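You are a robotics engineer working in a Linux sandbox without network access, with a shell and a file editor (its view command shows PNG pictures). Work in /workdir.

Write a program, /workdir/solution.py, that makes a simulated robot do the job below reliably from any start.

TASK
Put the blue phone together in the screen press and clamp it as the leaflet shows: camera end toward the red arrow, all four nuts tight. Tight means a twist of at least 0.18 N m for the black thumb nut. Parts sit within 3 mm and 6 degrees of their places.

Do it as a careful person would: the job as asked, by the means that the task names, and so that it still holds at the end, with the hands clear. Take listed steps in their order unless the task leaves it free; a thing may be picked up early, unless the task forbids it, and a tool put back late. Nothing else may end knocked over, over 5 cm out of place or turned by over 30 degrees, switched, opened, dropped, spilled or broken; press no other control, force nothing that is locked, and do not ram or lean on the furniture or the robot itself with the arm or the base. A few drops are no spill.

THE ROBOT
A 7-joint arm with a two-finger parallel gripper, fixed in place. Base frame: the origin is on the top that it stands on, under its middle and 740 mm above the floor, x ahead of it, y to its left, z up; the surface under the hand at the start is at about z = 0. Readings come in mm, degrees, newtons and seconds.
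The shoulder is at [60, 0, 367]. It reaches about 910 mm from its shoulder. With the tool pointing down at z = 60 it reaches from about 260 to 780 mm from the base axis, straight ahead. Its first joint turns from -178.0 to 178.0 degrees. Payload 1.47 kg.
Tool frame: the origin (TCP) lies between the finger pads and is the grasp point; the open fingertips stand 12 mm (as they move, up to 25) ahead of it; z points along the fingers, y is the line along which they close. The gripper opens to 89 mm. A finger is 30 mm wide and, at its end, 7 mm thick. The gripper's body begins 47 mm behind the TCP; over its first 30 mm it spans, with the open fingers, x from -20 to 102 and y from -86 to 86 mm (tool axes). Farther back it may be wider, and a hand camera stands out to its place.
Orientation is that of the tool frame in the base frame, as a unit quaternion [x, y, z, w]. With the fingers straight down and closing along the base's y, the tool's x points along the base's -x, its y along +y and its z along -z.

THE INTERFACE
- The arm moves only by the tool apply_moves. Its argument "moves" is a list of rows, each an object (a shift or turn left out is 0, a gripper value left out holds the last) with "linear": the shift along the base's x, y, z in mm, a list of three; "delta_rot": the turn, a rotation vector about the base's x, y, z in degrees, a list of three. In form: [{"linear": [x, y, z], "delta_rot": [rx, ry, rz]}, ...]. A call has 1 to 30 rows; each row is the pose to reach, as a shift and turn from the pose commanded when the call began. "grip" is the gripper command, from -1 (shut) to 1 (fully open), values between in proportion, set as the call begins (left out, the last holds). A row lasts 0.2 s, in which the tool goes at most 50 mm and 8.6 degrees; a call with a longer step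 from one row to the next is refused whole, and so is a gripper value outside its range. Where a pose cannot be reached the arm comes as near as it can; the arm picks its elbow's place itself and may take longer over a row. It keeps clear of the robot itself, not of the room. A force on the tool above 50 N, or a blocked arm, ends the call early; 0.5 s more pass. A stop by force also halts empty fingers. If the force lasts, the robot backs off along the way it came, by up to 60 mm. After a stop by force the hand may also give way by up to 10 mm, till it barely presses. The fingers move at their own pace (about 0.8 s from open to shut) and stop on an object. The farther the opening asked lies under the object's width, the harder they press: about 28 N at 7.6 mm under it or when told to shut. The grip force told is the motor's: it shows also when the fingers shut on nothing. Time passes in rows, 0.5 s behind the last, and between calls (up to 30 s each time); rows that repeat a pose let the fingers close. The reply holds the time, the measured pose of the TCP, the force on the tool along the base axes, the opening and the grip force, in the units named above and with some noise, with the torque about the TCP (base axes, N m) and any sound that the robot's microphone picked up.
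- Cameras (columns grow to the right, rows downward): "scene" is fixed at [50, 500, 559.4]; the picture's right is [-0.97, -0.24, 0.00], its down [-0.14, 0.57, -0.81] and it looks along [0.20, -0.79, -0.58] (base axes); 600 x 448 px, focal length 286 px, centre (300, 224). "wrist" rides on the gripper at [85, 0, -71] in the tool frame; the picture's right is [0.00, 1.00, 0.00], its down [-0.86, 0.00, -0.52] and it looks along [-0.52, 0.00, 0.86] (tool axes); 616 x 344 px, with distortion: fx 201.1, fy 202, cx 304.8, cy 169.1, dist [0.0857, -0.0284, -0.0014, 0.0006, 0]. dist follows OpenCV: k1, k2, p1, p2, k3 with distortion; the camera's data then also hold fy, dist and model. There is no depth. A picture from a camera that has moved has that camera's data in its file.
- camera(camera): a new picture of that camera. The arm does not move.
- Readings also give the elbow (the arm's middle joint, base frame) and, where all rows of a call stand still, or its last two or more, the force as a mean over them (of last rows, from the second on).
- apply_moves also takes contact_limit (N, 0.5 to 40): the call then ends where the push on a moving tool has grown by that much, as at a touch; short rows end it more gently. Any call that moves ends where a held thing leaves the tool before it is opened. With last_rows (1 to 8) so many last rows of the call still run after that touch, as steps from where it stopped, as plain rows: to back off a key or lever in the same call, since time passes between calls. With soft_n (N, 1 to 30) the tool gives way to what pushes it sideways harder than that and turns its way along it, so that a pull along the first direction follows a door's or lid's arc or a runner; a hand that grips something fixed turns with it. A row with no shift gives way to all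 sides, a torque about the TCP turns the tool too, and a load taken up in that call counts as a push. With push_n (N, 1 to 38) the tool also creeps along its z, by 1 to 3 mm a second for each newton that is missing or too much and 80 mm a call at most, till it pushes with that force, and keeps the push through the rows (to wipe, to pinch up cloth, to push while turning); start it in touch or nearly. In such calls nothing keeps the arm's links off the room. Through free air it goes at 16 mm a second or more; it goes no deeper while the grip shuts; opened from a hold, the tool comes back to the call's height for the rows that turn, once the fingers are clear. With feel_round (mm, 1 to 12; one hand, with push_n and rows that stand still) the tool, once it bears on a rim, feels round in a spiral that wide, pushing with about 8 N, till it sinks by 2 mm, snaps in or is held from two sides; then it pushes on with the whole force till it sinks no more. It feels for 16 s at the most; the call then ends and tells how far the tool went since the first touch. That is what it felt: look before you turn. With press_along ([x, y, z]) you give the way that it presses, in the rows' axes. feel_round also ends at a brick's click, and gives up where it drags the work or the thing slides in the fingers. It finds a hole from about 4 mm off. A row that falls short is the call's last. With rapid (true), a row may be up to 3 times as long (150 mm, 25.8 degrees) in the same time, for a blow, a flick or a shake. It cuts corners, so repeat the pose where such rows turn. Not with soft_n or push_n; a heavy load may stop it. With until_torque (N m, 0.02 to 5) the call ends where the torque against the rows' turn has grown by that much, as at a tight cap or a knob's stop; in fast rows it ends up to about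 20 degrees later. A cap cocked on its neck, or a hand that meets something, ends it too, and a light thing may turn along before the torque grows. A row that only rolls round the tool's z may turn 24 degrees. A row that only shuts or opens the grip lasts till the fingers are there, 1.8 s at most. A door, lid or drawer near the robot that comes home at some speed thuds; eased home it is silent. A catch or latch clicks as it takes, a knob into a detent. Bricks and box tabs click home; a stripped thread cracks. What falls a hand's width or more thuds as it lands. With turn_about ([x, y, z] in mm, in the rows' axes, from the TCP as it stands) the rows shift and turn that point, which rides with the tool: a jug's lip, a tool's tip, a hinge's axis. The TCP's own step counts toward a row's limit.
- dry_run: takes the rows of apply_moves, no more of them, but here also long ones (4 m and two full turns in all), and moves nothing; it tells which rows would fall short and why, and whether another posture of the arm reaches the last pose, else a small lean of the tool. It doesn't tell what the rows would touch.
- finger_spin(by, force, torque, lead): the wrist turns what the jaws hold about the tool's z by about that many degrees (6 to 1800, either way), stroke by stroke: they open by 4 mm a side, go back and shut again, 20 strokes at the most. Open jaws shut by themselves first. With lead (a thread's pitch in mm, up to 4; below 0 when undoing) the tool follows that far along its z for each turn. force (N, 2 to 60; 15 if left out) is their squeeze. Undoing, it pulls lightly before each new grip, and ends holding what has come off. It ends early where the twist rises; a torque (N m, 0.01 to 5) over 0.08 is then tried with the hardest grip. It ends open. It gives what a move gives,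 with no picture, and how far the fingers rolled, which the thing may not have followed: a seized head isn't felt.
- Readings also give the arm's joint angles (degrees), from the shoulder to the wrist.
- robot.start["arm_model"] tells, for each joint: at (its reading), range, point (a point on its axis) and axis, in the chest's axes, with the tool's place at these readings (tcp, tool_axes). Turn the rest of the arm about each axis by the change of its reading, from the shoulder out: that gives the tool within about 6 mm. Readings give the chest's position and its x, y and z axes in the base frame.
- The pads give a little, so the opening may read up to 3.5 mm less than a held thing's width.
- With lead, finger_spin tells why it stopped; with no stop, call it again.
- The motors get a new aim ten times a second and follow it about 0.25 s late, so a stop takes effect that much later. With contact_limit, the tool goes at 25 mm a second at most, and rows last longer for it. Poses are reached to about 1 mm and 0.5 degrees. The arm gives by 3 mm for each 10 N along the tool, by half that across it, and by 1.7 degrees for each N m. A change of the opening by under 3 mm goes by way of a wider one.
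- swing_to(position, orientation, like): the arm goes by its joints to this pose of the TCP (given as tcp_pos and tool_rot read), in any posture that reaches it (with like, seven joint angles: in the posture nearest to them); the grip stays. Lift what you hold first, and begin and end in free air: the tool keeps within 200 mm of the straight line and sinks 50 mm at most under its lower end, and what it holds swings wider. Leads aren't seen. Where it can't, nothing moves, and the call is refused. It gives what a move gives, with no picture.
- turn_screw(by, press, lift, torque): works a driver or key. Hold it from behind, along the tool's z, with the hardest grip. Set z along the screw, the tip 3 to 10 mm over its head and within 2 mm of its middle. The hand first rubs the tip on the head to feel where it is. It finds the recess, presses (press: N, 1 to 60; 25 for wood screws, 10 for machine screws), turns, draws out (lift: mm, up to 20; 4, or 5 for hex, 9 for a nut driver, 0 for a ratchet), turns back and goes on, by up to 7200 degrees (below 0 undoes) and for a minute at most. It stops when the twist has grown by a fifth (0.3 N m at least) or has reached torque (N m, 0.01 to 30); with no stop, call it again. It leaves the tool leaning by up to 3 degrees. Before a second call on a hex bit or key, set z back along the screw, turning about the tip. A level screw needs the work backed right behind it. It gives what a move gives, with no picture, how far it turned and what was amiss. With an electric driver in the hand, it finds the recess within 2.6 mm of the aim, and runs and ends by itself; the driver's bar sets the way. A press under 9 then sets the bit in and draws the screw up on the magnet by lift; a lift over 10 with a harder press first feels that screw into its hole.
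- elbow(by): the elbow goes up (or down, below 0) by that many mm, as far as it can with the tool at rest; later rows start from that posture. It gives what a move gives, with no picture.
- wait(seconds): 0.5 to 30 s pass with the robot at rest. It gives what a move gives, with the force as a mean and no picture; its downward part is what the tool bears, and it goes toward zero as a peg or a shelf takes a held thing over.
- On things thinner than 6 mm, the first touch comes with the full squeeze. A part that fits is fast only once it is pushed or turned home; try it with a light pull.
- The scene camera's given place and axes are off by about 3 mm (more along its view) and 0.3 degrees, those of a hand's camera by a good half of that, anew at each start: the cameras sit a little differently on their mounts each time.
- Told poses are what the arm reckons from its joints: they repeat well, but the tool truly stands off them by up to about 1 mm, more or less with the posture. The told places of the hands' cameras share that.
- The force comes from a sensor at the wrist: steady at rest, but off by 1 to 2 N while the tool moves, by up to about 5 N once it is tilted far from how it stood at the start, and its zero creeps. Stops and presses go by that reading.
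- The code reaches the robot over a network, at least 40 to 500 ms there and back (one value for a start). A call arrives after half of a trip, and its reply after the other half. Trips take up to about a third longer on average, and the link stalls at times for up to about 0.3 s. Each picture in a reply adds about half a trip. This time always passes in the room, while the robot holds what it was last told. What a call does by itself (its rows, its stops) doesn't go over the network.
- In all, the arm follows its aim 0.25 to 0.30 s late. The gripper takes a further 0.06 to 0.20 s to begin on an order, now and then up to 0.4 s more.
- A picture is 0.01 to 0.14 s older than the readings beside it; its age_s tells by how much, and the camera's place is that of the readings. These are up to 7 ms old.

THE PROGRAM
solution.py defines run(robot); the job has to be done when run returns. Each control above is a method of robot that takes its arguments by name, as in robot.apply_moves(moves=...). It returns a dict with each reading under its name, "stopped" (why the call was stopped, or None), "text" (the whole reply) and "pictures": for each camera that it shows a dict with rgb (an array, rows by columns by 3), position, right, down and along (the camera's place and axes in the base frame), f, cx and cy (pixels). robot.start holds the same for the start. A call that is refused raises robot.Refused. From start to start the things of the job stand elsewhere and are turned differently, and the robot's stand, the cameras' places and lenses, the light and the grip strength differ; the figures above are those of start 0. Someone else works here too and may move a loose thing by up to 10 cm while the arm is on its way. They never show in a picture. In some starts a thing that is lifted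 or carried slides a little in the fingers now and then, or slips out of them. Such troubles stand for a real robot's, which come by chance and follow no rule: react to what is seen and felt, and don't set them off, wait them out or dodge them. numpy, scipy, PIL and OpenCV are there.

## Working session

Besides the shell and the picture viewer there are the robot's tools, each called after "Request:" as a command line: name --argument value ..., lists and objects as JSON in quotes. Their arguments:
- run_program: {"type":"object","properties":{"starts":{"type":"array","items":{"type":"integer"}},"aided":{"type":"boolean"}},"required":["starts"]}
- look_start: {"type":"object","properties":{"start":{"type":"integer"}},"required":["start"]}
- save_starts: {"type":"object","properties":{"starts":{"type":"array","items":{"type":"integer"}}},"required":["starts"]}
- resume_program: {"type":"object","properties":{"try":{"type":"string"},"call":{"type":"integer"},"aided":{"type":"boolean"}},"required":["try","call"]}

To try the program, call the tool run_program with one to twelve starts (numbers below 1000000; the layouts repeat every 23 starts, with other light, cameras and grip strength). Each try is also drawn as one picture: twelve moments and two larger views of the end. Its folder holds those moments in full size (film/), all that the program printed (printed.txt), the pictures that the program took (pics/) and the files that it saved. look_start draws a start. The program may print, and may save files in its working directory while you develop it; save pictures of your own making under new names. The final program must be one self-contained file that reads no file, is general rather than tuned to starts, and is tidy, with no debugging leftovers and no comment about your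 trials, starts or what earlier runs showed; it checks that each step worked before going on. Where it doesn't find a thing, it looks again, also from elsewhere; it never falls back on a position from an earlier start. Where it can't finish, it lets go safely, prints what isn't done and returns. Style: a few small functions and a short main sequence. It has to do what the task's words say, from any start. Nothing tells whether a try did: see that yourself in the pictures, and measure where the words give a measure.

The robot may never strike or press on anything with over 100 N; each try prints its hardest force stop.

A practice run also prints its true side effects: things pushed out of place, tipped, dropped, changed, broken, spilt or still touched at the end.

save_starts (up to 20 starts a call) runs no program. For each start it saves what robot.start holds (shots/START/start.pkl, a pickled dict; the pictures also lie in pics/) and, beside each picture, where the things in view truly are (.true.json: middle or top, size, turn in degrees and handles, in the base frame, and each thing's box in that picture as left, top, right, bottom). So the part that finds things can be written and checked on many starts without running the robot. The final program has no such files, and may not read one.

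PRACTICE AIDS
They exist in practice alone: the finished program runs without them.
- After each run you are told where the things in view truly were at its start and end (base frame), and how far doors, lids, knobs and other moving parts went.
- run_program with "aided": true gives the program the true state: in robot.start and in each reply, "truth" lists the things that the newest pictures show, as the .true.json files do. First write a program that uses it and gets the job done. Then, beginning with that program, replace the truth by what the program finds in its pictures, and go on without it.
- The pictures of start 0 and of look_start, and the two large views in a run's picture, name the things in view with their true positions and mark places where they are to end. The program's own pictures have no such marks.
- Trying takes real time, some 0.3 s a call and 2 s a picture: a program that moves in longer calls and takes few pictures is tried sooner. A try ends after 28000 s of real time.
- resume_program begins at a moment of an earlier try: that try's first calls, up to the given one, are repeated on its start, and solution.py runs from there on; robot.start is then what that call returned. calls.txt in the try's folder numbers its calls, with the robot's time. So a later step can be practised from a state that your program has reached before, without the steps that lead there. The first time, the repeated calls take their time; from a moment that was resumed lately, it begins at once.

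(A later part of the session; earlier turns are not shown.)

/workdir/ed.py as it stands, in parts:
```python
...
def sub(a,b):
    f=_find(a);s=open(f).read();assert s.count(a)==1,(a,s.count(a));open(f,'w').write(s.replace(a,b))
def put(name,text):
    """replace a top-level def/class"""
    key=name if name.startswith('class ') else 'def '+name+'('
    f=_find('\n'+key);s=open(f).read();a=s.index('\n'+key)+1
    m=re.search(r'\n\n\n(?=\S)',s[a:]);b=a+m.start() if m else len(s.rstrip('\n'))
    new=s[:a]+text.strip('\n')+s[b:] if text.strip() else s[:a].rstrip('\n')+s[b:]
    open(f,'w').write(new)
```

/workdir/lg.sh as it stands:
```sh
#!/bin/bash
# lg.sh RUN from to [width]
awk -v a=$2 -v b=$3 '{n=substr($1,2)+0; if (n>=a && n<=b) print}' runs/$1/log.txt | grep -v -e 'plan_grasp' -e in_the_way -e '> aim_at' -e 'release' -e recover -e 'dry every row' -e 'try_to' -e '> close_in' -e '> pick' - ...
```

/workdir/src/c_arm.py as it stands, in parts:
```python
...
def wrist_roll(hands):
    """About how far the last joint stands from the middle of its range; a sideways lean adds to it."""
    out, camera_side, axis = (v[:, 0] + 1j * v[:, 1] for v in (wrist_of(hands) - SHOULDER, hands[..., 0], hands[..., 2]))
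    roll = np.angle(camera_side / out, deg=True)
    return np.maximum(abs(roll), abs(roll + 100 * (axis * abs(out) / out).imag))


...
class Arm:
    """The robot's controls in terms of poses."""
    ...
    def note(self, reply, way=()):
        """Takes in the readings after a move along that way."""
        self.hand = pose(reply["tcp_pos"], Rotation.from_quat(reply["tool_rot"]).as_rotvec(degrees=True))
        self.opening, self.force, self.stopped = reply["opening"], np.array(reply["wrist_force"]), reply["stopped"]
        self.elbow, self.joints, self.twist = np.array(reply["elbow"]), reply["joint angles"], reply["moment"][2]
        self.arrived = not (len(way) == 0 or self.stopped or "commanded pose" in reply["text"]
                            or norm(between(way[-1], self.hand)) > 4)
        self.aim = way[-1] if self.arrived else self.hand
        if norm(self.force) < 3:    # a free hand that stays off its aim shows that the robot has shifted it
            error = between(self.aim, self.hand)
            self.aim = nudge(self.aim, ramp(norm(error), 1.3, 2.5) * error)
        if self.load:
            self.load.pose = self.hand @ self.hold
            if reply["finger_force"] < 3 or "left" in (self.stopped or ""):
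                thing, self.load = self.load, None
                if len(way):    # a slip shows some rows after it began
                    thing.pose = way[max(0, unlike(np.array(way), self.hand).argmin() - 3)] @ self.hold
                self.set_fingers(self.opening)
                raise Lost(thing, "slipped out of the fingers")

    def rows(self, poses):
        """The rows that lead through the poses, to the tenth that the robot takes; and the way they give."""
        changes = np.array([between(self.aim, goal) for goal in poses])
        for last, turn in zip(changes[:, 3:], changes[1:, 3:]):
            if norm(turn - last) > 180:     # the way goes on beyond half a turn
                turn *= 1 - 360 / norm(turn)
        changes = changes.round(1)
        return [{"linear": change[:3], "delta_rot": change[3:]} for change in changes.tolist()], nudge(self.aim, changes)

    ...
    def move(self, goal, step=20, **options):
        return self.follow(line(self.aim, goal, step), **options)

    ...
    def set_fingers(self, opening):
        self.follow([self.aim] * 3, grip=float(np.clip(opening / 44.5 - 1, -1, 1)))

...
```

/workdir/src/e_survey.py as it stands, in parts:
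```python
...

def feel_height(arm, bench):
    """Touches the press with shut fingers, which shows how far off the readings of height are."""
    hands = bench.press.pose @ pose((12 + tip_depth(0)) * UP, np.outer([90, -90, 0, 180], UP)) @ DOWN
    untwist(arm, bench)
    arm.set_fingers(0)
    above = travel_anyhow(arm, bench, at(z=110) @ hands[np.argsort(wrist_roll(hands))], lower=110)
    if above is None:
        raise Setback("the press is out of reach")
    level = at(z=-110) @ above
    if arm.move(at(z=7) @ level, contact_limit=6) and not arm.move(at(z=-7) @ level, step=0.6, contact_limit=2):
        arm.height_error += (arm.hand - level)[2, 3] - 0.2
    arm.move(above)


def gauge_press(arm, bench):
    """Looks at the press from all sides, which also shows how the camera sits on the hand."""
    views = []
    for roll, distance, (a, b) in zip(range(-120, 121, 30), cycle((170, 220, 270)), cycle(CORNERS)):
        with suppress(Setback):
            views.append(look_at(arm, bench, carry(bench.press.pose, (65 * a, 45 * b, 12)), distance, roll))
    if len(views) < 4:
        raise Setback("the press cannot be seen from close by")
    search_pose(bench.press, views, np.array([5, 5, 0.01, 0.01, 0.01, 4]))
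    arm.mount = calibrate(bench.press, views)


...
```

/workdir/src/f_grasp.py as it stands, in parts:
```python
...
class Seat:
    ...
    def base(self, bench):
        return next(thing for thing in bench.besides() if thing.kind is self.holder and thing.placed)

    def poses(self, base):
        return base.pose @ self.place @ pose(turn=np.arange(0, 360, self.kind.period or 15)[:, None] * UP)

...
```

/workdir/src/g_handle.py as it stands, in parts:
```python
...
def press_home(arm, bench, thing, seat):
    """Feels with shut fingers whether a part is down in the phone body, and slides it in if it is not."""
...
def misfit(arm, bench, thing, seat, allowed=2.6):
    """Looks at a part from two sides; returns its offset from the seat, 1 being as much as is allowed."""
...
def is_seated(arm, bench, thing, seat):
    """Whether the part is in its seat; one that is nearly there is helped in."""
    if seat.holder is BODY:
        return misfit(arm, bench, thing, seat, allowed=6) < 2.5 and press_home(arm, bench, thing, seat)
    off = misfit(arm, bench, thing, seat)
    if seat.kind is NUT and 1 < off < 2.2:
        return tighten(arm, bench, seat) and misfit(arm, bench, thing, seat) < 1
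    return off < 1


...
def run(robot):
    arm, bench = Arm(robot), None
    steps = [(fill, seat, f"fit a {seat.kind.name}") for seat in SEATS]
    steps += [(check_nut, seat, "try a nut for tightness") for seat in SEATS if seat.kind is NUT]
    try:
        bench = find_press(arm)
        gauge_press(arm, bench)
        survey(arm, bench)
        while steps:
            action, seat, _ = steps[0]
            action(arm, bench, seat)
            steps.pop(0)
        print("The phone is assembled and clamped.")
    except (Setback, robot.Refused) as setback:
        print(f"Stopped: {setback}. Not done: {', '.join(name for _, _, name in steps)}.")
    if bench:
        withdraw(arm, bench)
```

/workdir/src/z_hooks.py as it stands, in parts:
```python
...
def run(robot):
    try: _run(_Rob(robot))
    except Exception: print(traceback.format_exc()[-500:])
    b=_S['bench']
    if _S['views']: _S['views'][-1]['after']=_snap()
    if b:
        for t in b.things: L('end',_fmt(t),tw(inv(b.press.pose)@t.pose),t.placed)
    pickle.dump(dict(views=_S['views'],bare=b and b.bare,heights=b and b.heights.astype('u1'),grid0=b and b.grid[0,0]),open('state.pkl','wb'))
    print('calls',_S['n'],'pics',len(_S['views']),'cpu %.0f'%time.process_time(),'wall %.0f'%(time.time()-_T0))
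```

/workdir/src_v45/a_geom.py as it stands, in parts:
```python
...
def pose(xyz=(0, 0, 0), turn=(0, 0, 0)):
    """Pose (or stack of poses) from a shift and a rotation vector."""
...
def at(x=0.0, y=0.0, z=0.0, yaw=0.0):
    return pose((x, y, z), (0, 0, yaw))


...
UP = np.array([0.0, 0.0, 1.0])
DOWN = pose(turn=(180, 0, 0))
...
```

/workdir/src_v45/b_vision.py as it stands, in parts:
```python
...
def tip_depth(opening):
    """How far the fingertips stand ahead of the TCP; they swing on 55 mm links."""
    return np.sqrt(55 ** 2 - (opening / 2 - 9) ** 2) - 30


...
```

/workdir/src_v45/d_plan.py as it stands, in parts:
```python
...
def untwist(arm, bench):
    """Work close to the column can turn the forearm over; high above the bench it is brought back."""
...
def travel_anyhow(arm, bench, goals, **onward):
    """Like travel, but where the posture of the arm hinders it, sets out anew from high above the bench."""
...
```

```bash
cd /workdir && cat > e1.py <<'E'
from ed import *
put('feel_height','''def feel_height(arm, bench):
    """Touches the press with shut fingers, which shows how far off the readings of height are."""
    hands = bench.press.pose @ pose((12 + tip_depth(0)) * UP, np.outer([90, -90, 0, 180], UP)) @ DOWN
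    untwist(arm, bench)
    arm.set_fingers(0)
    above = travel_anyhow(arm, bench, at(z=110) @ hands[np.argsort(wrist_roll(hands))], lower=110)
    if above is not None:
        level = at(z=-110) @ above
        if arm.move(at(z=7) @ level, contact_limit=6) and not arm.move(at(z=-7) @ level, step=0.6, contact_limit=2):
            arm.correct_height((arm.hand - level)[2, 3] - 0.2)
        arm.move(above)
''')
sub('''        self.hand = pose(reply["tcp_pos"], Rotation.from_quat(reply["tool_rot"]).as_rotvec(degrees=True))
''','''        turn = Rotation.from_quat(reply["tool_rot"]).as_rotvec(degrees=True)
        self.hand = pose(reply["tcp_pos"] - self.height_error * UP, turn)
''')
sub('''    def rows(self, poses):
''','''    def correct_height(self, error):
        self.height_error += error
        self.hand, self.aim = at(z=-error) @ self.hand, at(z=-error) @ self.aim

    def rows(self, poses):
''')
sub('''        gauge_press(arm, bench)
        survey''','''        feel_height(arm, bench)
        gauge_press(arm, bench)
        survey''')
E
python3 e1.py; grep -n "^UP" src/a_geom.py; grep -n "UP =" src/a_geom.py
```

```text
65:UP = np.array([0.0, 0.0, 1.0])
65:UP = np.array([0.0, 0.0, 1.0])
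```

```bash
cd /workdir && for r in runs/04[45]_* runs/046*; do echo -n "${r: -3}: "; grep -h "< misfit" $r/log.txt | grep -E "battery|board" | awk '{printf "%s %s ", $4, substr($5,1,3)}'; echo; done | paste - - -
```

```text
300: 0.09 bat 0.14 boa 	301: 0.16 bat 0.25 boa 	302: 0.11 bat 0.14 boa 
303: 0.13 bat 1.03 boa 	304: 0.19 bat 0.23 boa 	305: 0.09 bat 0.11 boa 
306: 0.04 bat 0.25 boa 	307: 0.07 bat 0.26 boa 	308: 0.03 bat 0.15 boa 
309: 0.12 bat 0.16 boa 	310: 0.13 bat 0.13 boa 	311: 0.98 bat 0.26 boa 
312: 0.87 bat 0.11 boa 	313: 0.15 bat 0.07 boa 	314: 0.18 bat 
315: 2.23 bat 3.51 boa 3.66 boa 2.29 boa 	316: 0.11 bat 0.19 boa 	317: 0.07 bat 0.39 boa 
318: 0.06 bat 0.14 boa 	319: 0.05 bat 0.16 boa 	320: 0.08 bat 0.07 boa 
321: 0.15 bat 0.13 boa 	322: 0.05 bat 0.12 boa 	325: 2.66 bat 2.62 bat 2.42 bat 0.19 boa 
314: 0.10 boa 		
```

```bash
cd /workdir && cat > e1.py <<'E'
from ed import *
put('feel_height','''def feel_height(arm, bench):
    """Touches the press twice with shut fingers, which shows how far off the readings of height are."""
    hands = bench.press.pose @ pose((12 + tip_depth(0)) * UP, np.outer([90, -90, 0, 180], UP)) @ DOWN
    with suppress(Blocked):
        untwist(arm, bench)
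    arm.set_fingers(0)
    above = travel_anyhow(arm, bench, at(z=110) @ hands[np.argsort(wrist_roll(hands))], lower=110)
    if above is None:
        return
    level, errors = at(z=-110) @ above, []
    for _ in range(2):
        if arm.move(at(z=7) @ level, contact_limit=6) and not arm.move(at(z=-7) @ level, step=0.6, contact_limit=2):
            errors.append((arm.hand - level)[2, 3] - 0.2)
    if len(errors) == 2 and np.ptp(errors) < 0.8:
        arm.correct_height(np.mean(errors))
    arm.move(above)
''')
sub('''        return misfit(arm, bench, thing, seat, allowed=6) < 2.5 and press_home(arm, bench, thing, seat)
''','''        off = misfit(arm, bench, thing, seat, allowed=6)
        if off > 2.5 or not press_home(arm, bench, thing, seat):
            return False
        thing.pose = seat.poses(seat.base(bench))[0]
        return off < 1.5 or misfit(arm, bench, thing, seat, allowed=6) < 1.5
''')
sub('''    except (Setback, robot.Refused) as setback:
        print(f"Stopped: {setback}.''','''    except Exception as trouble:    # whatever it is, the hand still has to let go safely
        print(f"Stopped: {trouble}.''')
E
python3 e1.py; sed -i 's/^    try: _run(_Rob(robot))/    try: _run(_Rob(robot))/' src/z_hooks.py; cat >> src/z_hooks.py <<'E'
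_chh=Arm.correct_height
def _chh2(s,e): print('height error %.2f'%e);_chh(s,e)
Arm.correct_height=_chh2
E
./build.sh; python3 undef.py
```

```text
2022 solution.py
unused set()
```

Request:
run_program --starts '[315,330,331,332,333,334,335,336,337,338,339,340]'

```text
start 315: the program ran to its end; ended at 2794 s after 1610 calls; force stops 1, the hardest at 54 N; side effects: none; picture: runs/048_start315/film.png
truly, at the start (base frame, mm): cream corner block middle [371.0, -187.0, 11.0], turned 47.0 degrees; cream corner block middle [382.0, 99.0, 11.0], turned -117.0 degrees; cream corner block middle [303.0, 99.0, 11.0], turned -56.0 degrees; cream corner block middle [456.0, 232.0, 11.0], turned 85.0 degrees; red press pad middle [370.0, -18.0, 4.0], turned 45.0 degrees; red press pad middle [248.0, 6.0, 4.0], turned 67.0 degrees; blue phone body middle [637.0, -264.0, 4.0], turned 41.0 degrees; small main board middle [749.0, -216.0, 11.0], turned -41.0 degrees; slim black battery middle [698.0, -151.0, 11.0], turned -11.0 degrees; white touch screen middle [670.0, -330.0, 10.0], turned 45.0 degrees; clear press plate middle [537.0, 0.0, 16.0], turned -46.0 degrees; yellow buffer middle [441.0, 86.0, 5.0], turned 60.0 degrees; yellow buffer middle [568.0, -237.0, 5.0], turned -175.0 degrees; yellow buffer middle [352.0, 136.0, 5.0], turned -40.0 degrees; yellow buffer middle [493.0, 145.0, 5.0], turned -29.0 degrees; black thumb nut middle [478.0, -262.0, 7.0], turned -167.0 degrees
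truly, at the end (base frame, mm): cream corner block middle [469.0, -91.0, 23.0], turned 45.0 degrees; cream corner block middle [514.0, -214.0, 23.0], turned -135.0 degrees; cream corner block middle [430.0, -130.0, 23.0], turned 135.0 degrees; cream corner block middle [553.0, -174.0, 23.0], turned -45.0 degrees; red press pad middle [492.0, -153.0, 34.0], turned -45.0 degrees; red press pad middle [491.0, -153.0, 16.0], turned 135.0 degrees; blue phone body middle [491.0, -152.0, 24.0], turned -45.0 degrees; clear press plate middle [492.0, -152.0, 54.0], turned 135.0 degrees; black thumb nut middle [581.0, -185.0, 65.0], turned -163.0 degrees; black thumb nut middle [524.0, -241.0, 62.0], turned 159.0 degrees; black thumb nut middle [402.0, -120.0, 65.0], turned 94.0 degrees; black thumb nut middle [459.0, -63.0, 68.0], turned 0.0 degrees; press leaflet middle [734.0, 91.0, 133.0], turned -45.0 degrees; white cell spacer middle [166.0, 117.0, 6.0], turned -43.0 degrees
height error -1.66
[253] the press pad is not where it seemed to be
[356] the fingers missed the main board
[371] the fingers missed the main board
[391] the fingers missed the main board
[405] the fingers missed the main board
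[453] the fingers missed the touch screen
[904] the fingers missed the thumb nut
[954] no way to take the thumb nut
[1158] the thumb nut has slid in the fingers
[1246] the fingers find no hold on the nut
[1271] the fingers missed the thumb nut
[1292] the fingers missed the thumb nut
[1316] the fingers missed the thumb nut
[1338] the fingers missed the thumb nut
[1361] the fingers missed the thumb nut
[1373] the thumb nut has moved
[1385] the thumb nut has moved
[1407] the fingers missed the thumb nut
[1431] the fingers missed the thumb nut
[1451] the fingers missed the thumb nut
[1473] the fingers missed the thumb nut
[1492] the fingers missed the thumb nut
[1514] the fingers missed the thumb nut
[1535] the fingers missed the thumb nut
[1555] the fingers missed the thumb nut
[1580] the fingers missed the thumb nut
[1605] the fingers missed the thumb nut
Stopped: the fingers missed the thumb nut. Not done: fit a thumb nut, try a nut for tightness, try a nut for tightness, try a nut for tightness, try a nut for tightness.
calls 1610 pics 227 cpu 338 wall 2633

start 330: the program ran to its end; ended at 2455 s after 1293 calls; force stops 0; side effects: none; picture: runs/048_start330/film.png
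truly, at the start (base frame, mm): cream corner block middle [311.0, -119.0, 11.0], turned -48.0 degrees; cream corner block middle [391.0, 229.0, 11.0], turned -40.0 degrees; cream corner block middle [397.0, 320.0, 11.0], turned 28.0 degrees; cream corner block middle [425.0, 184.0, 11.0], turned 68.0 degrees; red press pad middle [298.0, 24.0, 4.0], turned 47.0 degrees; red press pad middle [228.0, 68.0, 4.0], turned 41.0 degrees; blue phone body middle [446.0, -304.0, 4.0], turned -61.0 degrees; small main board middle [614.0, -86.0, 12.0], turned -14.0 degrees; slim black battery middle [560.0, -177.0, 2.0], turned -64.0 degrees; white touch screen middle [634.0, -258.0, 9.0], turned 47.0 degrees; clear press plate middle [511.0, 51.0, 16.0], turned -36.0 degrees; yellow buffer middle [354.0, 195.0, 5.0], turned 20.0 degrees; yellow buffer middle [342.0, 259.0, 5.0], turned 28.0 degrees; yellow buffer middle [260.0, 199.0, 5.0], turned 23.0 degrees; yellow buffer middle [352.0, 105.0, 5.0], turned 45.0 degrees; black thumb nut middle [683.0, -60.0, 7.0], turned -30.0 degrees
truly, at the end (base frame, mm): cream corner block middle [482.0, -104.0, 23.0], turned -45.0 degrees; cream corner block middle [443.0, -143.0, 23.0], turned -135.0 degrees; cream corner block middle [359.0, -59.0, 23.0], turned 135.0 degrees; cream corner block middle [399.0, -20.0, 23.0], turned 45.0 degrees; red press pad middle [420.0, -83.0, 34.0], turned -45.0 degrees; red press pad middle [420.0, -82.0, 16.0], turned -45.0 degrees; blue phone body middle [421.0, -82.0, 24.0], turned -45.0 degrees; white touch screen middle [422.0, -82.0, 29.0], turned -45.0 degrees; clear press plate middle [422.0, -81.0, 54.0], turned -45.0 degrees; black thumb nut middle [510.0, -114.0, 62.0], turned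 -76.0 degrees; black thumb nut middle [332.0, -49.0, 62.0], turned 172.0 degrees; black thumb nut middle [388.0, 8.0, 62.0], turned -7.0 degrees; black thumb nut middle [453.0, -170.0, 62.0], turned 90.0 degrees; black dust cap middle [197.0, 199.0, 14.0], turned -45.0 degrees; press leaflet middle [663.0, 165.0, 133.0], turned -45.0 degrees; black dust cap middle [166.0, 230.0, 14.0], turned -45.0 degrees
height error 0.04
[153] the corner block has slid in the fingers
[270] the press pad has moved
A nut is tight at 0.26 N m.
A nut is tight at 0.37 N m.
A nut is tight at 0.25 N m.
A nut is tight at 0.33 N m.
The phone is assembled and clamped.
calls 1293 pics 145 cpu 225 wall 2429

start 331: the program ran to its end; ended at 2520 s after 1489 calls; force stops 0; side effects: none; picture: runs/048_start331/film.png
truly, at the start (base frame, mm): cream corner block middle [506.0, -136.0, 11.0], turned -22.0 degrees; cream corner block middle [-19.0, -183.0, 11.0], turned 65.0 degrees; cream corner block middle [410.0, -82.0, 11.0], turned 163.0 degrees; cream corner block middle [338.0, -139.0, 11.0], turned -85.0 degrees; red press pad middle [104.0, -242.0, 4.0], turned 2.0 degrees; red press pad middle [219.0, -160.0, 4.0], turned -178.0 degrees; blue phone body middle [128.0, -547.0, 4.0], turned 169.0 degrees; small main board middle [316.0, -661.0, 12.0], turned -85.0 degrees; slim black battery middle [264.0, -575.0, 2.0], turned -104.0 degrees; white touch screen middle [200.0, -657.0, 10.0], turned -1.0 degrees; clear press plate middle [350.0, -391.0, 16.0], turned -80.0 degrees; yellow buffer middle [98.0, -169.0, 5.0], turned -102.0 degrees; yellow buffer middle [234.0, -93.0, 5.0], turned 71.0 degrees; yellow buffer middle [325.0, -259.0, 5.0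], turned -122.0 degrees; yellow buffer middle [386.0, -149.0, 5.0], turned 50.0 degrees; black thumb nut middle [384.0, -561.0, 7.0], turned -2.0 degrees
truly, at the end (base frame, mm): cream corner block middle [162.0, -464.0, 23.0], turned -180.0 degrees; cream corner block middle [218.0, -346.0, 23.0], turned 0.0 degrees; cream corner block middle [162.0, -346.0, 23.0], turned 90.0 degrees; cream corner block middle [218.0, -464.0, 23.0], turned -90.0 degrees; red press pad middle [190.0, -405.0, 34.0], turned -90.0 degrees; clear press plate middle [190.0, -405.0, 54.0], turned -90.0 degrees; black thumb nut middle [230.0, -491.0, 62.0], turned 63.0 degrees; black thumb nut middle [230.0, -319.0, 62.0], turned -49.0 degrees; black thumb nut middle [150.0, -319.0, 62.0], turned 180.0 degrees; black thumb nut middle [150.0, -491.0, 62.0], turned -109.0 degrees; black dust cap middle [230.0, -49.0, 14.0], turned -90.0 degrees; press leaflet middle [536.0, -405.0, 133.0], turned -90.0 degrees; black dust cap middle [230.0, -5.0, 14.0], turned -90.0 degrees; white cell spacer middle [150.0, 15.0, 6.0], turned -88.0 degrees
height error 0.15
A nut is tight at 0.28 N m.
A nut is tight at 0.28 N m.
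A nut is tight at 0.25 N m.
A nut is tight at 0.24 N m.
The phone is assembled and clamped.
calls 1489 pics 150 cpu 214 wall 2580

start 332: the program ran to its end; ended at 2719 s after 1286 calls; force stops 0; side effects: none; picture: runs/048_start332/film.png
truly, at the start (base frame, mm): cream corner block middle [386.0, -209.0, 11.0], turned 112.0 degrees; cream corner block middle [206.0, -131.0, 11.0], turned 57.0 degrees; cream corner block middle [370.0, 355.0, 11.0], turned -168.0 degrees; cream corner block middle [363.0, 234.0, 11.0], turned 76.0 degrees; red press pad middle [309.0, 14.0, 4.0], turned 45.0 degrees; red press pad middle [216.0, 113.0, 4.0], turned -119.0 degrees; blue phone body middle [502.0, -239.0, 4.0], turned 43.0 degrees; small main board middle [699.0, -116.0, 4.0], turned -39.0 degrees; slim black battery middle [593.0, -151.0, 2.0], turned -53.0 degrees; white touch screen middle [612.0, -252.0, 10.0], turned 43.0 degrees; clear press plate middle [497.0, 22.0, 16.0], turned -51.0 degrees; yellow buffer middle [545.0, 102.0, 5.0], turned -150.0 degrees; yellow buffer middle [399.0, 141.0, 5.0], turned -26.0 degrees; yellow buffer middle [377.0, 99.0, 5.0], turned -19.0 degrees; yellow buffer middle [325.0, 261.0, 5.0], turned -56.0 degrees; black thumb nut middle [641.0, -37.0, 7.0], turned -102.0 degrees
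truly, at the end (base frame, mm): cream corner block middle [360.0, -59.0, 23.0], turned 135.0 degrees; cream corner block middle [399.0, -20.0, 23.0], turned 45.0 degrees; cream corner block middle [443.0, -143.0, 23.0], turned -135.0 degrees; cream corner block middle [482.0, -104.0, 23.0], turned -45.0 degrees; red press pad middle [422.0, -81.0, 16.0], turned -45.0 degrees; red press pad middle [421.0, -82.0, 34.0], turned 135.0 degrees; clear press plate middle [420.0, -81.0, 54.0], turned 135.0 degrees; black thumb nut middle [388.0, 8.0, 62.0], turned 49.0 degrees; black thumb nut middle [453.0, -170.0, 62.0], turned -78.0 degrees; black thumb nut middle [510.0, -114.0, 62.0], turned 83.0 degrees; black thumb nut middle [332.0, -49.0, 62.0], turned -139.0 degrees; black dust cap middle [197.0, 199.0, 14.0], turned -45.0 degrees; press leaflet middle [664.0, 162.0, 133.0], turned -45.0 degrees; black dust cap middle [166.0, 230.0, 14.0], turned -45.0 degrees; white cell spacer middle [95.0, 187.0, 6.0], turned -43.0 degrees
height error -0.16
[329] the fingers missed the main board
[344] the fingers missed the main board
[360] the main board slipped out of the fingers
[753] the thumb nut has moved
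[757] the thumb nut is not where it seemed to be
A nut is tight at 0.37 N m.
A nut is tight at 0.31 N m.
A nut is tight at 0.32 N m.
A nut is tight at 0.29 N m.
The phone is assembled and clamped.
calls 1286 pics 152 cpu 232 wall 2565

start 333: the program ran to its end; ended at 3056 s after 1618 calls; force stops 0; side effects: none; picture: runs/048_start333/film.png
truly, at the start (base frame, mm): cream corner block middle [356.0, -68.0, 11.0], turned -139.0 degrees; cream corner block middle [428.0, -185.0, 11.0], turned -86.0 degrees; cream corner block middle [528.0, -96.0, 11.0], turned 120.0 degrees; cream corner block middle [91.0, -209.0, 11.0], turned -121.0 degrees; red press pad middle [268.0, -189.0, 4.0], turned -10.0 degrees; red press pad middle [243.0, -72.0, 4.0], turned 19.0 degrees; blue phone body middle [82.0, -484.0, 4.0], turned -162.0 degrees; small main board middle [426.0, -602.0, 3.0], turned -78.0 degrees; slim black battery middle [261.0, -518.0, 2.0], turned -79.0 degrees; white touch screen middle [240.0, -606.0, 10.0], turned -2.0 degrees; clear press plate middle [397.0, -354.0, 16.0], turned -88.0 degrees; yellow buffer middle [149.0, -380.0, 5.0], turned 36.0 degrees; yellow buffer middle [315.0, 17.0, 5.0], turned 91.0 degrees; yellow buffer middle [383.0, -126.0, 5.0], turned -124.0 degrees; yellow buffer middle [361.0, -184.0, 5.0], turned 13.0 degrees; black thumb nut middle [458.0, -488.0, 7.0], turned -88.0 degrees
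truly, at the end (base frame, mm): cream corner block middle [268.0, -414.0, 23.0], turned -90.0 degrees; cream corner block middle [213.0, -296.0, 23.0], turned 90.0 degrees; cream corner block middle [267.0, -296.0, 23.0], turned 0.0 degrees; cream corner block middle [213.0, -414.0, 23.0], turned 180.0 degrees; red press pad middle [240.0, -355.0, 34.0], turned -90.0 degrees; blue phone body middle [241.0, -355.0, 24.0], turned -90.0 degrees; clear press plate middle [240.0, -355.0, 54.0], turned -90.0 degrees; black thumb nut middle [280.0, -441.0, 62.0], turned -40.0 degrees; black thumb nut middle [200.0, -441.0, 62.0], turned -91.0 degrees; black thumb nut middle [200.0, -269.0, 62.0], turned -143.0 degrees; black thumb nut middle [280.0, -269.0, 62.0], turned 66.0 degrees; press leaflet middle [587.0, -354.0, 133.0], turned -90.0 degrees; black dust cap middle [280.0, 45.0, 14.0], turned -90.0 degrees; white cell spacer middle [200.0, 65.0, 6.0], turned -88.0 degrees
height error 0.94
[438] the press pad has slid in the fingers
[571] the buffer has moved
[585] the fingers missed the buffer
[611] no way to take the buffer
[641] something is in the way of the arm
[655] something is in the way of the arm
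[668] the fingers missed the buffer
[681] the fingers missed the buffer
[692] something is in the way of the arm
[704] the fingers missed the buffer
[716] the buffer has moved
[729] the fingers missed the buffer
[740] the fingers missed the buffer
A nut is tight at 0.23 N m.
A nut is tight at 0.26 N m.
A nut is tight at 0.26 N m.
A nut is tight at 0.23 N m.
The phone is assembled and clamped.
calls 1618 pics 171 cpu 442 wall 3102

start 334: the program ran to its end; ended at 2783 s after 1298 calls; force stops 0; side effects: none; picture: runs/048_start334/film.png
truly, at the start (base frame, mm): cream corner block middle [452.0, 98.0, 11.0], turned 26.0 degrees; cream corner block middle [444.0, 244.0, 11.0], turned 16.0 degrees; cream corner block middle [362.0, 238.0, 11.0], turned -101.0 degrees; cream corner block middle [501.0, 125.0, 11.0], turned 3.0 degrees; red press pad middle [358.0, 24.0, 4.0], turned 41.0 degrees; red press pad middle [222.0, 36.0, 4.0], turned -127.0 degrees; blue phone body middle [534.0, -289.0, 4.0], turned 99.0 degrees; small main board middle [693.0, -208.0, 9.0], turned -42.0 degrees; slim black battery middle [661.0, -139.0, 11.0], turned -44.0 degrees; white touch screen middle [634.0, -295.0, 10.0], turned 45.0 degrees; clear press plate middle [562.0, -18.0, 16.0], turned -45.0 degrees; yellow buffer middle [367.0, -179.0, 5.0], turned -116.0 degrees; yellow buffer middle [355.0, 151.0, 5.0], turned -126.0 degrees; yellow buffer middle [404.0, 202.0, 5.0], turned -101.0 degrees; yellow buffer middle [346.0, -132.0, 5.0], turned -93.0 degrees; black thumb nut middle [743.0, -267.0, 7.0], turned 172.0 degrees
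truly, at the end (base frame, mm): cream corner block middle [517.0, -139.0, 23.0], turned -45.0 degrees; cream corner block middle [479.0, -178.0, 23.0], turned -135.0 degrees; cream corner block middle [395.0, -94.0, 23.0], turned 135.0 degrees; cream corner block middle [434.0, -55.0, 23.0], turned 45.0 degrees; red press pad middle [456.0, -117.0, 16.0], turned -45.0 degrees; red press pad middle [456.0, -117.0, 34.0], turned 135.0 degrees; blue phone body middle [456.0, -117.0, 24.0], turned -45.0 degrees; clear press plate middle [456.0, -117.0, 54.0], turned -45.0 degrees; black thumb nut middle [424.0, -28.0, 62.0], turned -173.0 degrees; black thumb nut middle [545.0, -149.0, 62.0], turned -55.0 degrees; black thumb nut middle [367.0, -84.0, 62.0], turned 92.0 degrees; black thumb nut middle [489.0, -206.0, 62.0], turned 3.0 degrees; press leaflet middle [699.0, 126.0, 133.0], turned -45.0 degrees; white cell spacer middle [131.0, 152.0, 6.0], turned -43.0 degrees
height error -0.47
[248] the press pad is gone
[561] the thumb nut is gone
A nut is tight at 0.29 N m.
A nut is tight at 0.29 N m.
A nut is tight at 0.29 N m.
A nut is tight at 0.31 N m.
The phone is assembled and clamped.
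calls 1298 pics 157 cpu 242 wall 2643

start 335: the program ran to its end; ended at 2569 s after 1332 calls; force stops 0; side effects: none; picture: runs/048_start335/film.png
truly, at the start (base frame, mm): cream corner block middle [345.0, 7.0, 11.0], turned 35.0 degrees; cream corner block middle [308.0, 63.0, 11.0], turned 88.0 degrees; cream corner block middle [428.0, 126.0, 11.0], turned 127.0 degrees; cream corner block middle [428.0, 47.0, 11.0], turned -165.0 degrees; red press pad middle [295.0, -232.0, 4.0], turned 111.0 degrees; red press pad middle [207.0, -2.0, 4.0], turned -140.0 degrees; blue phone body middle [461.0, -315.0, 4.0], turned -143.0 degrees; small main board middle [721.0, -243.0, 7.0], turned -55.0 degrees; slim black battery middle [628.0, -163.0, 11.0], turned -38.0 degrees; white touch screen middle [574.0, -384.0, 9.0], turned 44.0 degrees; clear press plate middle [527.0, -53.0, 16.0], turned -45.0 degrees; yellow buffer middle [428.0, 188.0, 5.0], turned 111.0 degrees; yellow buffer middle [429.0, -256.0, 5.0], turned 3.0 degrees; yellow buffer middle [326.0, -72.0, 5.0], turned -79.0 degrees; yellow buffer middle [294.0, 137.0, 5.0], turned -175.0 degrees; black thumb nut middle [661.0, -103.0, 7.0], turned -45.0 degrees
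truly, at the end (base frame, mm): cream corner block middle [443.0, -213.0, 23.0], turned -136.0 degrees; cream corner block middle [482.0, -174.0, 23.0], turned -45.0 degrees; cream corner block middle [360.0, -130.0, 23.0], turned 136.0 degrees; cream corner block middle [398.0, -91.0, 23.0], turned 45.0 degrees; red press pad middle [422.0, -152.0, 34.0], turned 135.0 degrees; clear press plate middle [421.0, -153.0, 54.0], turned -45.0 degrees; black thumb nut middle [510.0, -185.0, 62.0], turned -88.0 degrees; black thumb nut middle [332.0, -120.0, 62.0], turned -102.0 degrees; black thumb nut middle [453.0, -241.0, 62.0], turned 162.0 degrees; black thumb nut middle [388.0, -63.0, 62.0], turned -175.0 degrees; black dust cap middle [197.0, 128.0, 14.0], turned -45.0 degrees; press leaflet middle [664.0, 80.0, 133.0], turned -44.0 degrees; black dust cap middle [166.0, 159.0, 14.0], turned -45.0 degrees; white cell spacer middle [95.0, 117.0, 6.0], turned -43.0 degrees; blue button cap middle [136.0, 189.0, 14.0], turned -45.0 degrees
height error 0.10
A nut is tight at 0.27 N m.
A nut is tight at 0.26 N m.
A nut is tight at 0.27 N m.
A nut is tight at 0.25 N m.
The phone is assembled and clamped.
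calls 1332 pics 145 cpu 233 wall 2500

start 336: the program ran to its end; ended at 2942 s after 1314 calls; force stops 0; side effects: none; picture: runs/048_start336/film.png
truly, at the start (base frame, mm): cream corner block middle [371.0, 209.0, 11.0], turned -29.0 degrees; cream corner block middle [256.0, -121.0, 11.0], turned -69.0 degrees; cream corner block middle [419.0, 146.0, 11.0], turned 162.0 degrees; cream corner block middle [417.0, 282.0, 11.0], turned -165.0 degrees; red press pad middle [323.0, 42.0, 4.0], turned 49.0 degrees; red press pad middle [219.0, 104.0, 4.0], turned -134.0 degrees; blue phone body middle [488.0, -233.0, 4.0], turned -153.0 degrees; small main board middle [684.0, -161.0, 12.0], turned -45.0 degrees; slim black battery middle [620.0, -103.0, 11.0], turned -38.0 degrees; white touch screen middle [617.0, -242.0, 10.0], turned 41.0 degrees; clear press plate middle [509.0, 19.0, 16.0], turned -42.0 degrees; yellow buffer middle [300.0, 214.0, 5.0], turned -54.0 degrees; yellow buffer middle [301.0, 151.0, 5.0], turned -91.0 degrees; yellow buffer middle [391.0, 101.0, 5.0], turned 158.0 degrees; yellow buffer middle [450.0, 359.0, 5.0], turned 91.0 degrees; black thumb nut middle [555.0, -125.0, 7.0], turned -144.0 degrees
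truly, at the end (base frame, mm): cream corner block middle [482.0, -104.0, 23.0], turned -45.0 degrees; cream corner block middle [360.0, -59.0, 23.0], turned 135.0 degrees; cream corner block middle [443.0, -142.0, 23.0], turned -135.0 degrees; cream corner block middle [399.0, -20.0, 23.0], turned 45.0 degrees; red press pad middle [422.0, -81.0, 16.0], turned -45.0 degrees; red press pad middle [421.0, -82.0, 34.0], turned 135.0 degrees; blue phone body middle [421.0, -82.0, 24.0], turned -45.0 degrees; clear press plate middle [421.0, -82.0, 54.0], turned -45.0 degrees; black thumb nut middle [510.0, -114.0, 62.0], turned 172.0 degrees; black thumb nut middle [332.0, -49.0, 62.0], turned 9.0 degrees; black thumb nut middle [453.0, -170.0, 62.0], turned 95.0 degrees; black thumb nut middle [388.0, 8.0, 62.0], turned -38.0 degrees; black dust cap middle [197.0, 199.0, 14.0], turned -45.0 degrees; press leaflet middle [664.0, 162.0, 133.0], turned -45.0 degrees; white cell spacer middle [95.0, 187.0, 6.0], turned -43.0 degrees; orange hood middle [202.0, 322.0, 32.0], turned -45.0 degrees
height error 0.25
A nut is tight at 0.27 N m.
A nut is tight at 0.23 N m.
A nut is tight at 0.29 N m.
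A nut is tight at 0.28 N m.
The phone is assembled and clamped.
calls 1314 pics 139 cpu 222 wall 2749

start 337: the program ran to its end; ended at 2540 s after 1353 calls; force stops 0; side effects: none; picture: runs/048_start337/film.png
truly, at the start (base frame, mm): cream corner block middle [218.0, 344.0, 11.0], turned 150.0 degrees; cream corner block middle [242.0, 410.0, 11.0], turned 147.0 degrees; cream corner block middle [272.0, 349.0, 11.0], turned 97.0 degrees; cream corner block middle [175.0, 399.0, 11.0], turned 99.0 degrees; red press pad middle [387.0, 99.0, 4.0], turned 145.0 degrees; red press pad middle [221.0, 219.0, 4.0], turned 110.0 degrees; blue phone body middle [539.0, 132.0, 4.0], turned -159.0 degrees; small main board middle [693.0, 392.0, 10.0], turned -10.0 degrees; slim black battery middle [615.0, 370.0, 11.0], turned -11.0 degrees; white touch screen middle [704.0, 214.0, 10.0], turned 93.0 degrees; clear press plate middle [448.0, 350.0, 16.0], turned -1.0 degrees; yellow buffer middle [138.0, 304.0, 5.0], turned 132.0 degrees; yellow buffer middle [315.0, 393.0, 5.0], turned -4.0 degrees; yellow buffer middle [338.0, 435.0, 5.0], turned 34.0 degrees; yellow buffer middle [121.0, 431.0, 5.0], turned 91.0 degrees; black thumb nut middle [682.0, 309.0, 7.0], turned -8.0 degrees
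truly, at the end (base frame, mm): cream corner block middle [396.0, 212.0, 23.0], turned -180.0 degrees; cream corner block middle [514.0, 268.0, 23.0], turned 0.0 degrees; cream corner block middle [396.0, 268.0, 23.0], turned 90.0 degrees; cream corner block middle [514.0, 213.0, 23.0], turned -90.0 degrees; red press pad middle [455.0, 240.0, 16.0], turned -1.0 degrees; red press pad middle [455.0, 240.0, 34.0], turned -180.0 degrees; clear press plate middle [456.0, 239.0, 54.0], turned 0.0 degrees; black thumb nut middle [369.0, 200.0, 62.0], turned -109.0 degrees; black thumb nut middle [541.0, 280.0, 62.0], turned -84.0 degrees; black thumb nut middle [541.0, 200.0, 62.0], turned -49.0 degrees; black thumb nut middle [369.0, 280.0, 62.0], turned 114.0 degrees; black dust cap middle [99.0, 280.0, 14.0], turned 0.0 degrees; press leaflet middle [455.0, 584.0, 133.0], turned 0.0 degrees; black dust cap middle [55.0, 280.0, 14.0], turned 0.0 degrees; white cell spacer middle [35.0, 200.0, 6.0], turned 2.0 degrees; blue button cap middle [13.0, 280.0, 14.0], turned 0.0 degrees
height error 0.95
[438] the press pad has slid in the fingers
A nut is tight at 0.26 N m.
A nut is tight at 0.27 N m.
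A nut is tight at 0.28 N m.
A nut is tight at 0.26 N m.
The phone is assembled and clamped.
calls 1353 pics 151 cpu 222 wall 2498

start 338: the program ran to its end; ended at 981 s after 694 calls; force stops 0; side effects: none; picture: runs/048_start338/film.png
truly, at the start (base frame, mm): cream corner block middle [371.0, -187.0, 11.0], turned 47.0 degrees; cream corner block middle [382.0, 99.0, 11.0], turned -117.0 degrees; cream corner block middle [303.0, 99.0, 11.0], turned -56.0 degrees; cream corner block middle [456.0, 232.0, 11.0], turned 85.0 degrees; red press pad middle [370.0, -18.0, 4.0], turned 45.0 degrees; red press pad middle [248.0, 6.0, 4.0], turned 67.0 degrees; blue phone body middle [637.0, -264.0, 4.0], turned 41.0 degrees; small main board middle [749.0, -216.0, 11.0], turned -41.0 degrees; slim black battery middle [698.0, -151.0, 11.0], turned -11.0 degrees; white touch screen middle [670.0, -330.0, 10.0], turned 45.0 degrees; clear press plate middle [537.0, 0.0, 16.0], turned -46.0 degrees; yellow buffer middle [441.0, 86.0, 5.0], turned 60.0 degrees; yellow buffer middle [568.0, -237.0, 5.0], turned -175.0 degrees; yellow buffer middle [352.0, 136.0, 5.0], turned -40.0 degrees; yellow buffer middle [493.0, 145.0, 5.0], turned -29.0 degrees; black thumb nut middle [478.0, -262.0, 7.0], turned -167.0 degrees
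truly, at the end (base frame, mm): cream corner block middle [371.0, -187.0, 11.0], turned 47.0 degrees; cream corner block middle [382.0, 99.0, 11.0], turned -117.0 degrees; cream corner block middle [553.0, -174.0, 23.0], turned -45.0 degrees; cream corner block middle [456.0, 232.0, 11.0], turned 85.0 degrees; red press pad middle [370.0, -18.0, 4.0], turned 45.0 degrees; red press pad middle [248.0, 6.0, 4.0], turned 67.0 degrees; blue phone body middle [637.0, -264.0, 4.0], turned 41.0 degrees; small main board middle [749.0, -216.0, 11.0], turned -41.0 degrees; slim black battery middle [698.0, -151.0, 11.0], turned -11.0 degrees; white touch screen middle [670.0, -330.0, 10.0], turned 45.0 degrees; clear press plate middle [537.0, 0.0, 16.0], turned -46.0 degrees; yellow buffer middle [441.0, 86.0, 5.0], turned 60.0 degrees; yellow buffer middle [568.0, -237.0, 5.0], turned -175.0 degrees; yellow buffer middle [352.0, 136.0, 5.0], turned -40.0 degrees; yellow buffer middle [493.0, 145.0, 5.0], turned -29.0 degrees; black thumb nut middle [478.0, -262.0, 7.0], turned -167.0 degrees
height error -0.41
[220] the corner block has moved
[229] the corner block has moved
[239] the corner block has moved
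[249] the corner block has moved
Stopped: the corner block has moved. Not done: fit a corner block, fit a corner block, fit a corner block, fit a corner block, fit a press pad, fit a phone body, fit a battery, fit a main board, fit a touch screen, fit a press pad, fit a press plate, fit a buffer, fit a buffer, fit a buffer, fit a buffer, fit a thumb nut, fit a thumb nut, fit a thumb nut, fit a thumb nut, try a nut for tightness, try a nut for tightness, try a nut for tightness, try a nut for tightness.
calls 694 pics 130 cpu 176 wall 1314

start 339: the program ran to its end; ended at 2439 s after 1398 calls; force stops 0; side effects: none; picture: runs/048_start339/film.png
truly, at the start (base frame, mm): cream corner block middle [78.0, -392.0, 11.0], turned -48.0 degrees; cream corner block middle [420.0, -145.0, 11.0], turned 116.0 degrees; cream corner block middle [168.0, -99.0, 11.0], turned -107.0 degrees; cream corner block middle [359.0, -256.0, 11.0], turned -138.0 degrees; red press pad middle [172.0, -247.0, 4.0], turned -5.0 degrees; red press pad middle [164.0, -162.0, 4.0], turned -2.0 degrees; blue phone body middle [35.0, -554.0, 4.0], turned 177.0 degrees; small main board middle [321.0, -638.0, 12.0], turned -95.0 degrees; slim black battery middle [271.0, -566.0, 2.0], turned -93.0 degrees; white touch screen middle [122.0, -645.0, 8.0], turned -8.0 degrees; clear press plate middle [322.0, -416.0, 16.0], turned -91.0 degrees; yellow buffer middle [292.0, -281.0, 5.0], turned 154.0 degrees; yellow buffer middle [298.0, -209.0, 5.0], turned -62.0 degrees; yellow buffer middle [303.0, -84.0, 5.0], turned -91.0 degrees; yellow buffer middle [403.0, -502.0, 5.0], turned -103.0 degrees; black thumb nut middle [381.0, -692.0, 7.0], turned -154.0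 degrees
truly, at the end (base frame, mm): cream corner block middle [218.0, -464.0, 23.0], turned -90.0 degrees; cream corner block middle [163.0, -346.0, 23.0], turned 90.0 degrees; cream corner block middle [218.0, -346.0, 23.0], turned 0.0 degrees; cream corner block middle [163.0, -464.0, 23.0], turned 180.0 degrees; red press pad middle [190.0, -406.0, 34.0], turned -90.0 degrees; clear press plate middle [191.0, -406.0, 54.0], turned -90.0 degrees; black thumb nut middle [150.0, -491.0, 62.0], turned 164.0 degrees; black thumb nut middle [230.0, -319.0, 62.0], turned -53.0 degrees; black thumb nut middle [150.0, -319.0, 62.0], turned 17.0 degrees; black thumb nut middle [230.0, -491.0, 62.0], turned -174.0 degrees; press leaflet middle [537.0, -403.0, 133.0], turned -90.0 degrees; white cell spacer middle [150.0, 15.0, 6.0], turned -88.0 degrees; blue button cap middle [230.0, 37.0, 14.0], turned -90.0 degrees; orange hood middle [320.0, 35.0, 32.0], turned -90.0 degrees
height error -0.06
[273] the fingers missed the press pad
[560] the buffer has moved
[564] the buffer is not where it seemed to be
A nut is tight at 0.27 N m.
A nut is tight at 0.30 N m.
A nut is tight at 0.26 N m.
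A nut is tight at 0.27 N m.
The phone is assembled and clamped.
calls 1398 pics 155 cpu 239 wall 2487

start 340: the program ran to its end; ended at 2749 s after 1374 calls; force stops 0; side effects: none; picture: runs/048_start340/film.png
truly, at the start (base frame, mm): cream corner block middle [305.0, 65.0, 11.0], turned -78.0 degrees; cream corner block middle [340.0, 274.0, 11.0], turned 165.0 degrees; cream corner block middle [470.0, 166.0, 11.0], turned 60.0 degrees; cream corner block middle [429.0, 49.0, 11.0], turned 100.0 degrees; red press pad middle [346.0, -8.0, 4.0], turned 39.0 degrees; red press pad middle [183.0, 36.0, 4.0], turned 44.0 degrees; blue phone body middle [470.0, -305.0, 4.0], turned 52.0 degrees; small main board middle [732.0, -206.0, 11.0], turned -30.0 degrees; slim black battery middle [646.0, -156.0, 9.0], turned -42.0 degrees; white touch screen middle [650.0, -288.0, 10.0], turned 35.0 degrees; clear press plate middle [564.0, -15.0, 16.0], turned 143.0 degrees; yellow buffer middle [252.0, -215.0, 5.0], turned 130.0 degrees; yellow buffer middle [408.0, -206.0, 5.0], turned 167.0 degrees; yellow buffer middle [439.0, 248.0, 5.0], turned -89.0 degrees; yellow buffer middle [389.0, 130.0, 5.0], turned 96.0 degrees; black thumb nut middle [780.0, -162.0, 7.0], turned -140.0 degrees
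truly, at the end (base frame, mm): cream corner block middle [478.0, -178.0, 23.0], turned -136.0 degrees; cream corner block middle [434.0, -55.0, 23.0], turned 45.0 degrees; cream corner block middle [395.0, -94.0, 23.0], turned 135.0 degrees; cream corner block middle [517.0, -139.0, 23.0], turned -45.0 degrees; red press pad middle [456.0, -117.0, 16.0], turned -44.0 degrees; red press pad middle [457.0, -116.0, 34.0], turned -45.0 degrees; blue phone body middle [457.0, -117.0, 24.0], turned -45.0 degrees; clear press plate middle [456.0, -117.0, 54.0], turned 135.0 degrees; black thumb nut middle [545.0, -149.0, 62.0], turned 162.0 degrees; black thumb nut middle [424.0, -28.0, 62.0], turned 92.0 degrees; black thumb nut middle [367.0, -84.0, 62.0], turned 92.0 degrees; black thumb nut middle [489.0, -206.0, 62.0], turned -44.0 degrees; press leaflet middle [701.0, 129.0, 133.0], turned -45.0 degrees; black dust cap middle [202.0, 194.0, 14.0], turned -45.0 degrees; white cell spacer middle [131.0, 152.0, 6.0], turned -43.0 degrees; blue button cap middle [172.0, 224.0, 14.0], turned -45.0 degrees
height error 0.14
[262] the press pad has slid in the fingers
A nut is tight at 0.27 N m.
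A nut is tight at 0.30 N m.
A nut is tight at 0.28 N m.
A nut is tight at 0.28 N m.
The phone is assembled and clamped.
calls 1374 pics 157 cpu 239 wall 2570
```

```bash
cd /workdir; cp -r src src_v48; ./lg.sh 048_start338 125 232 170 | grep -E "^\[[0-9]+\] (<|!|> fill|> search)" | grep -v "leaflet\|push_level\|drag_\|in_the_way\|plan_grasp" | head -50
```

```text
[210] < survey None
[215] < inspect [ block(453.7,231.5,0.0 y84.5 t0.0)s0.88] block(453.7,231.5,0.0 y84.5 t0.0)s0.88
[220] ! close_in Setback('the corner block has moved')
[224] < inspect [ block(303.9,96.5,0.0 y-56.2 t0.0)s0.77] block(303.9,96.5,0.0 y-56.2 t0.0)s0.77
[229] ! close_in Setback('the corner block has moved')
```

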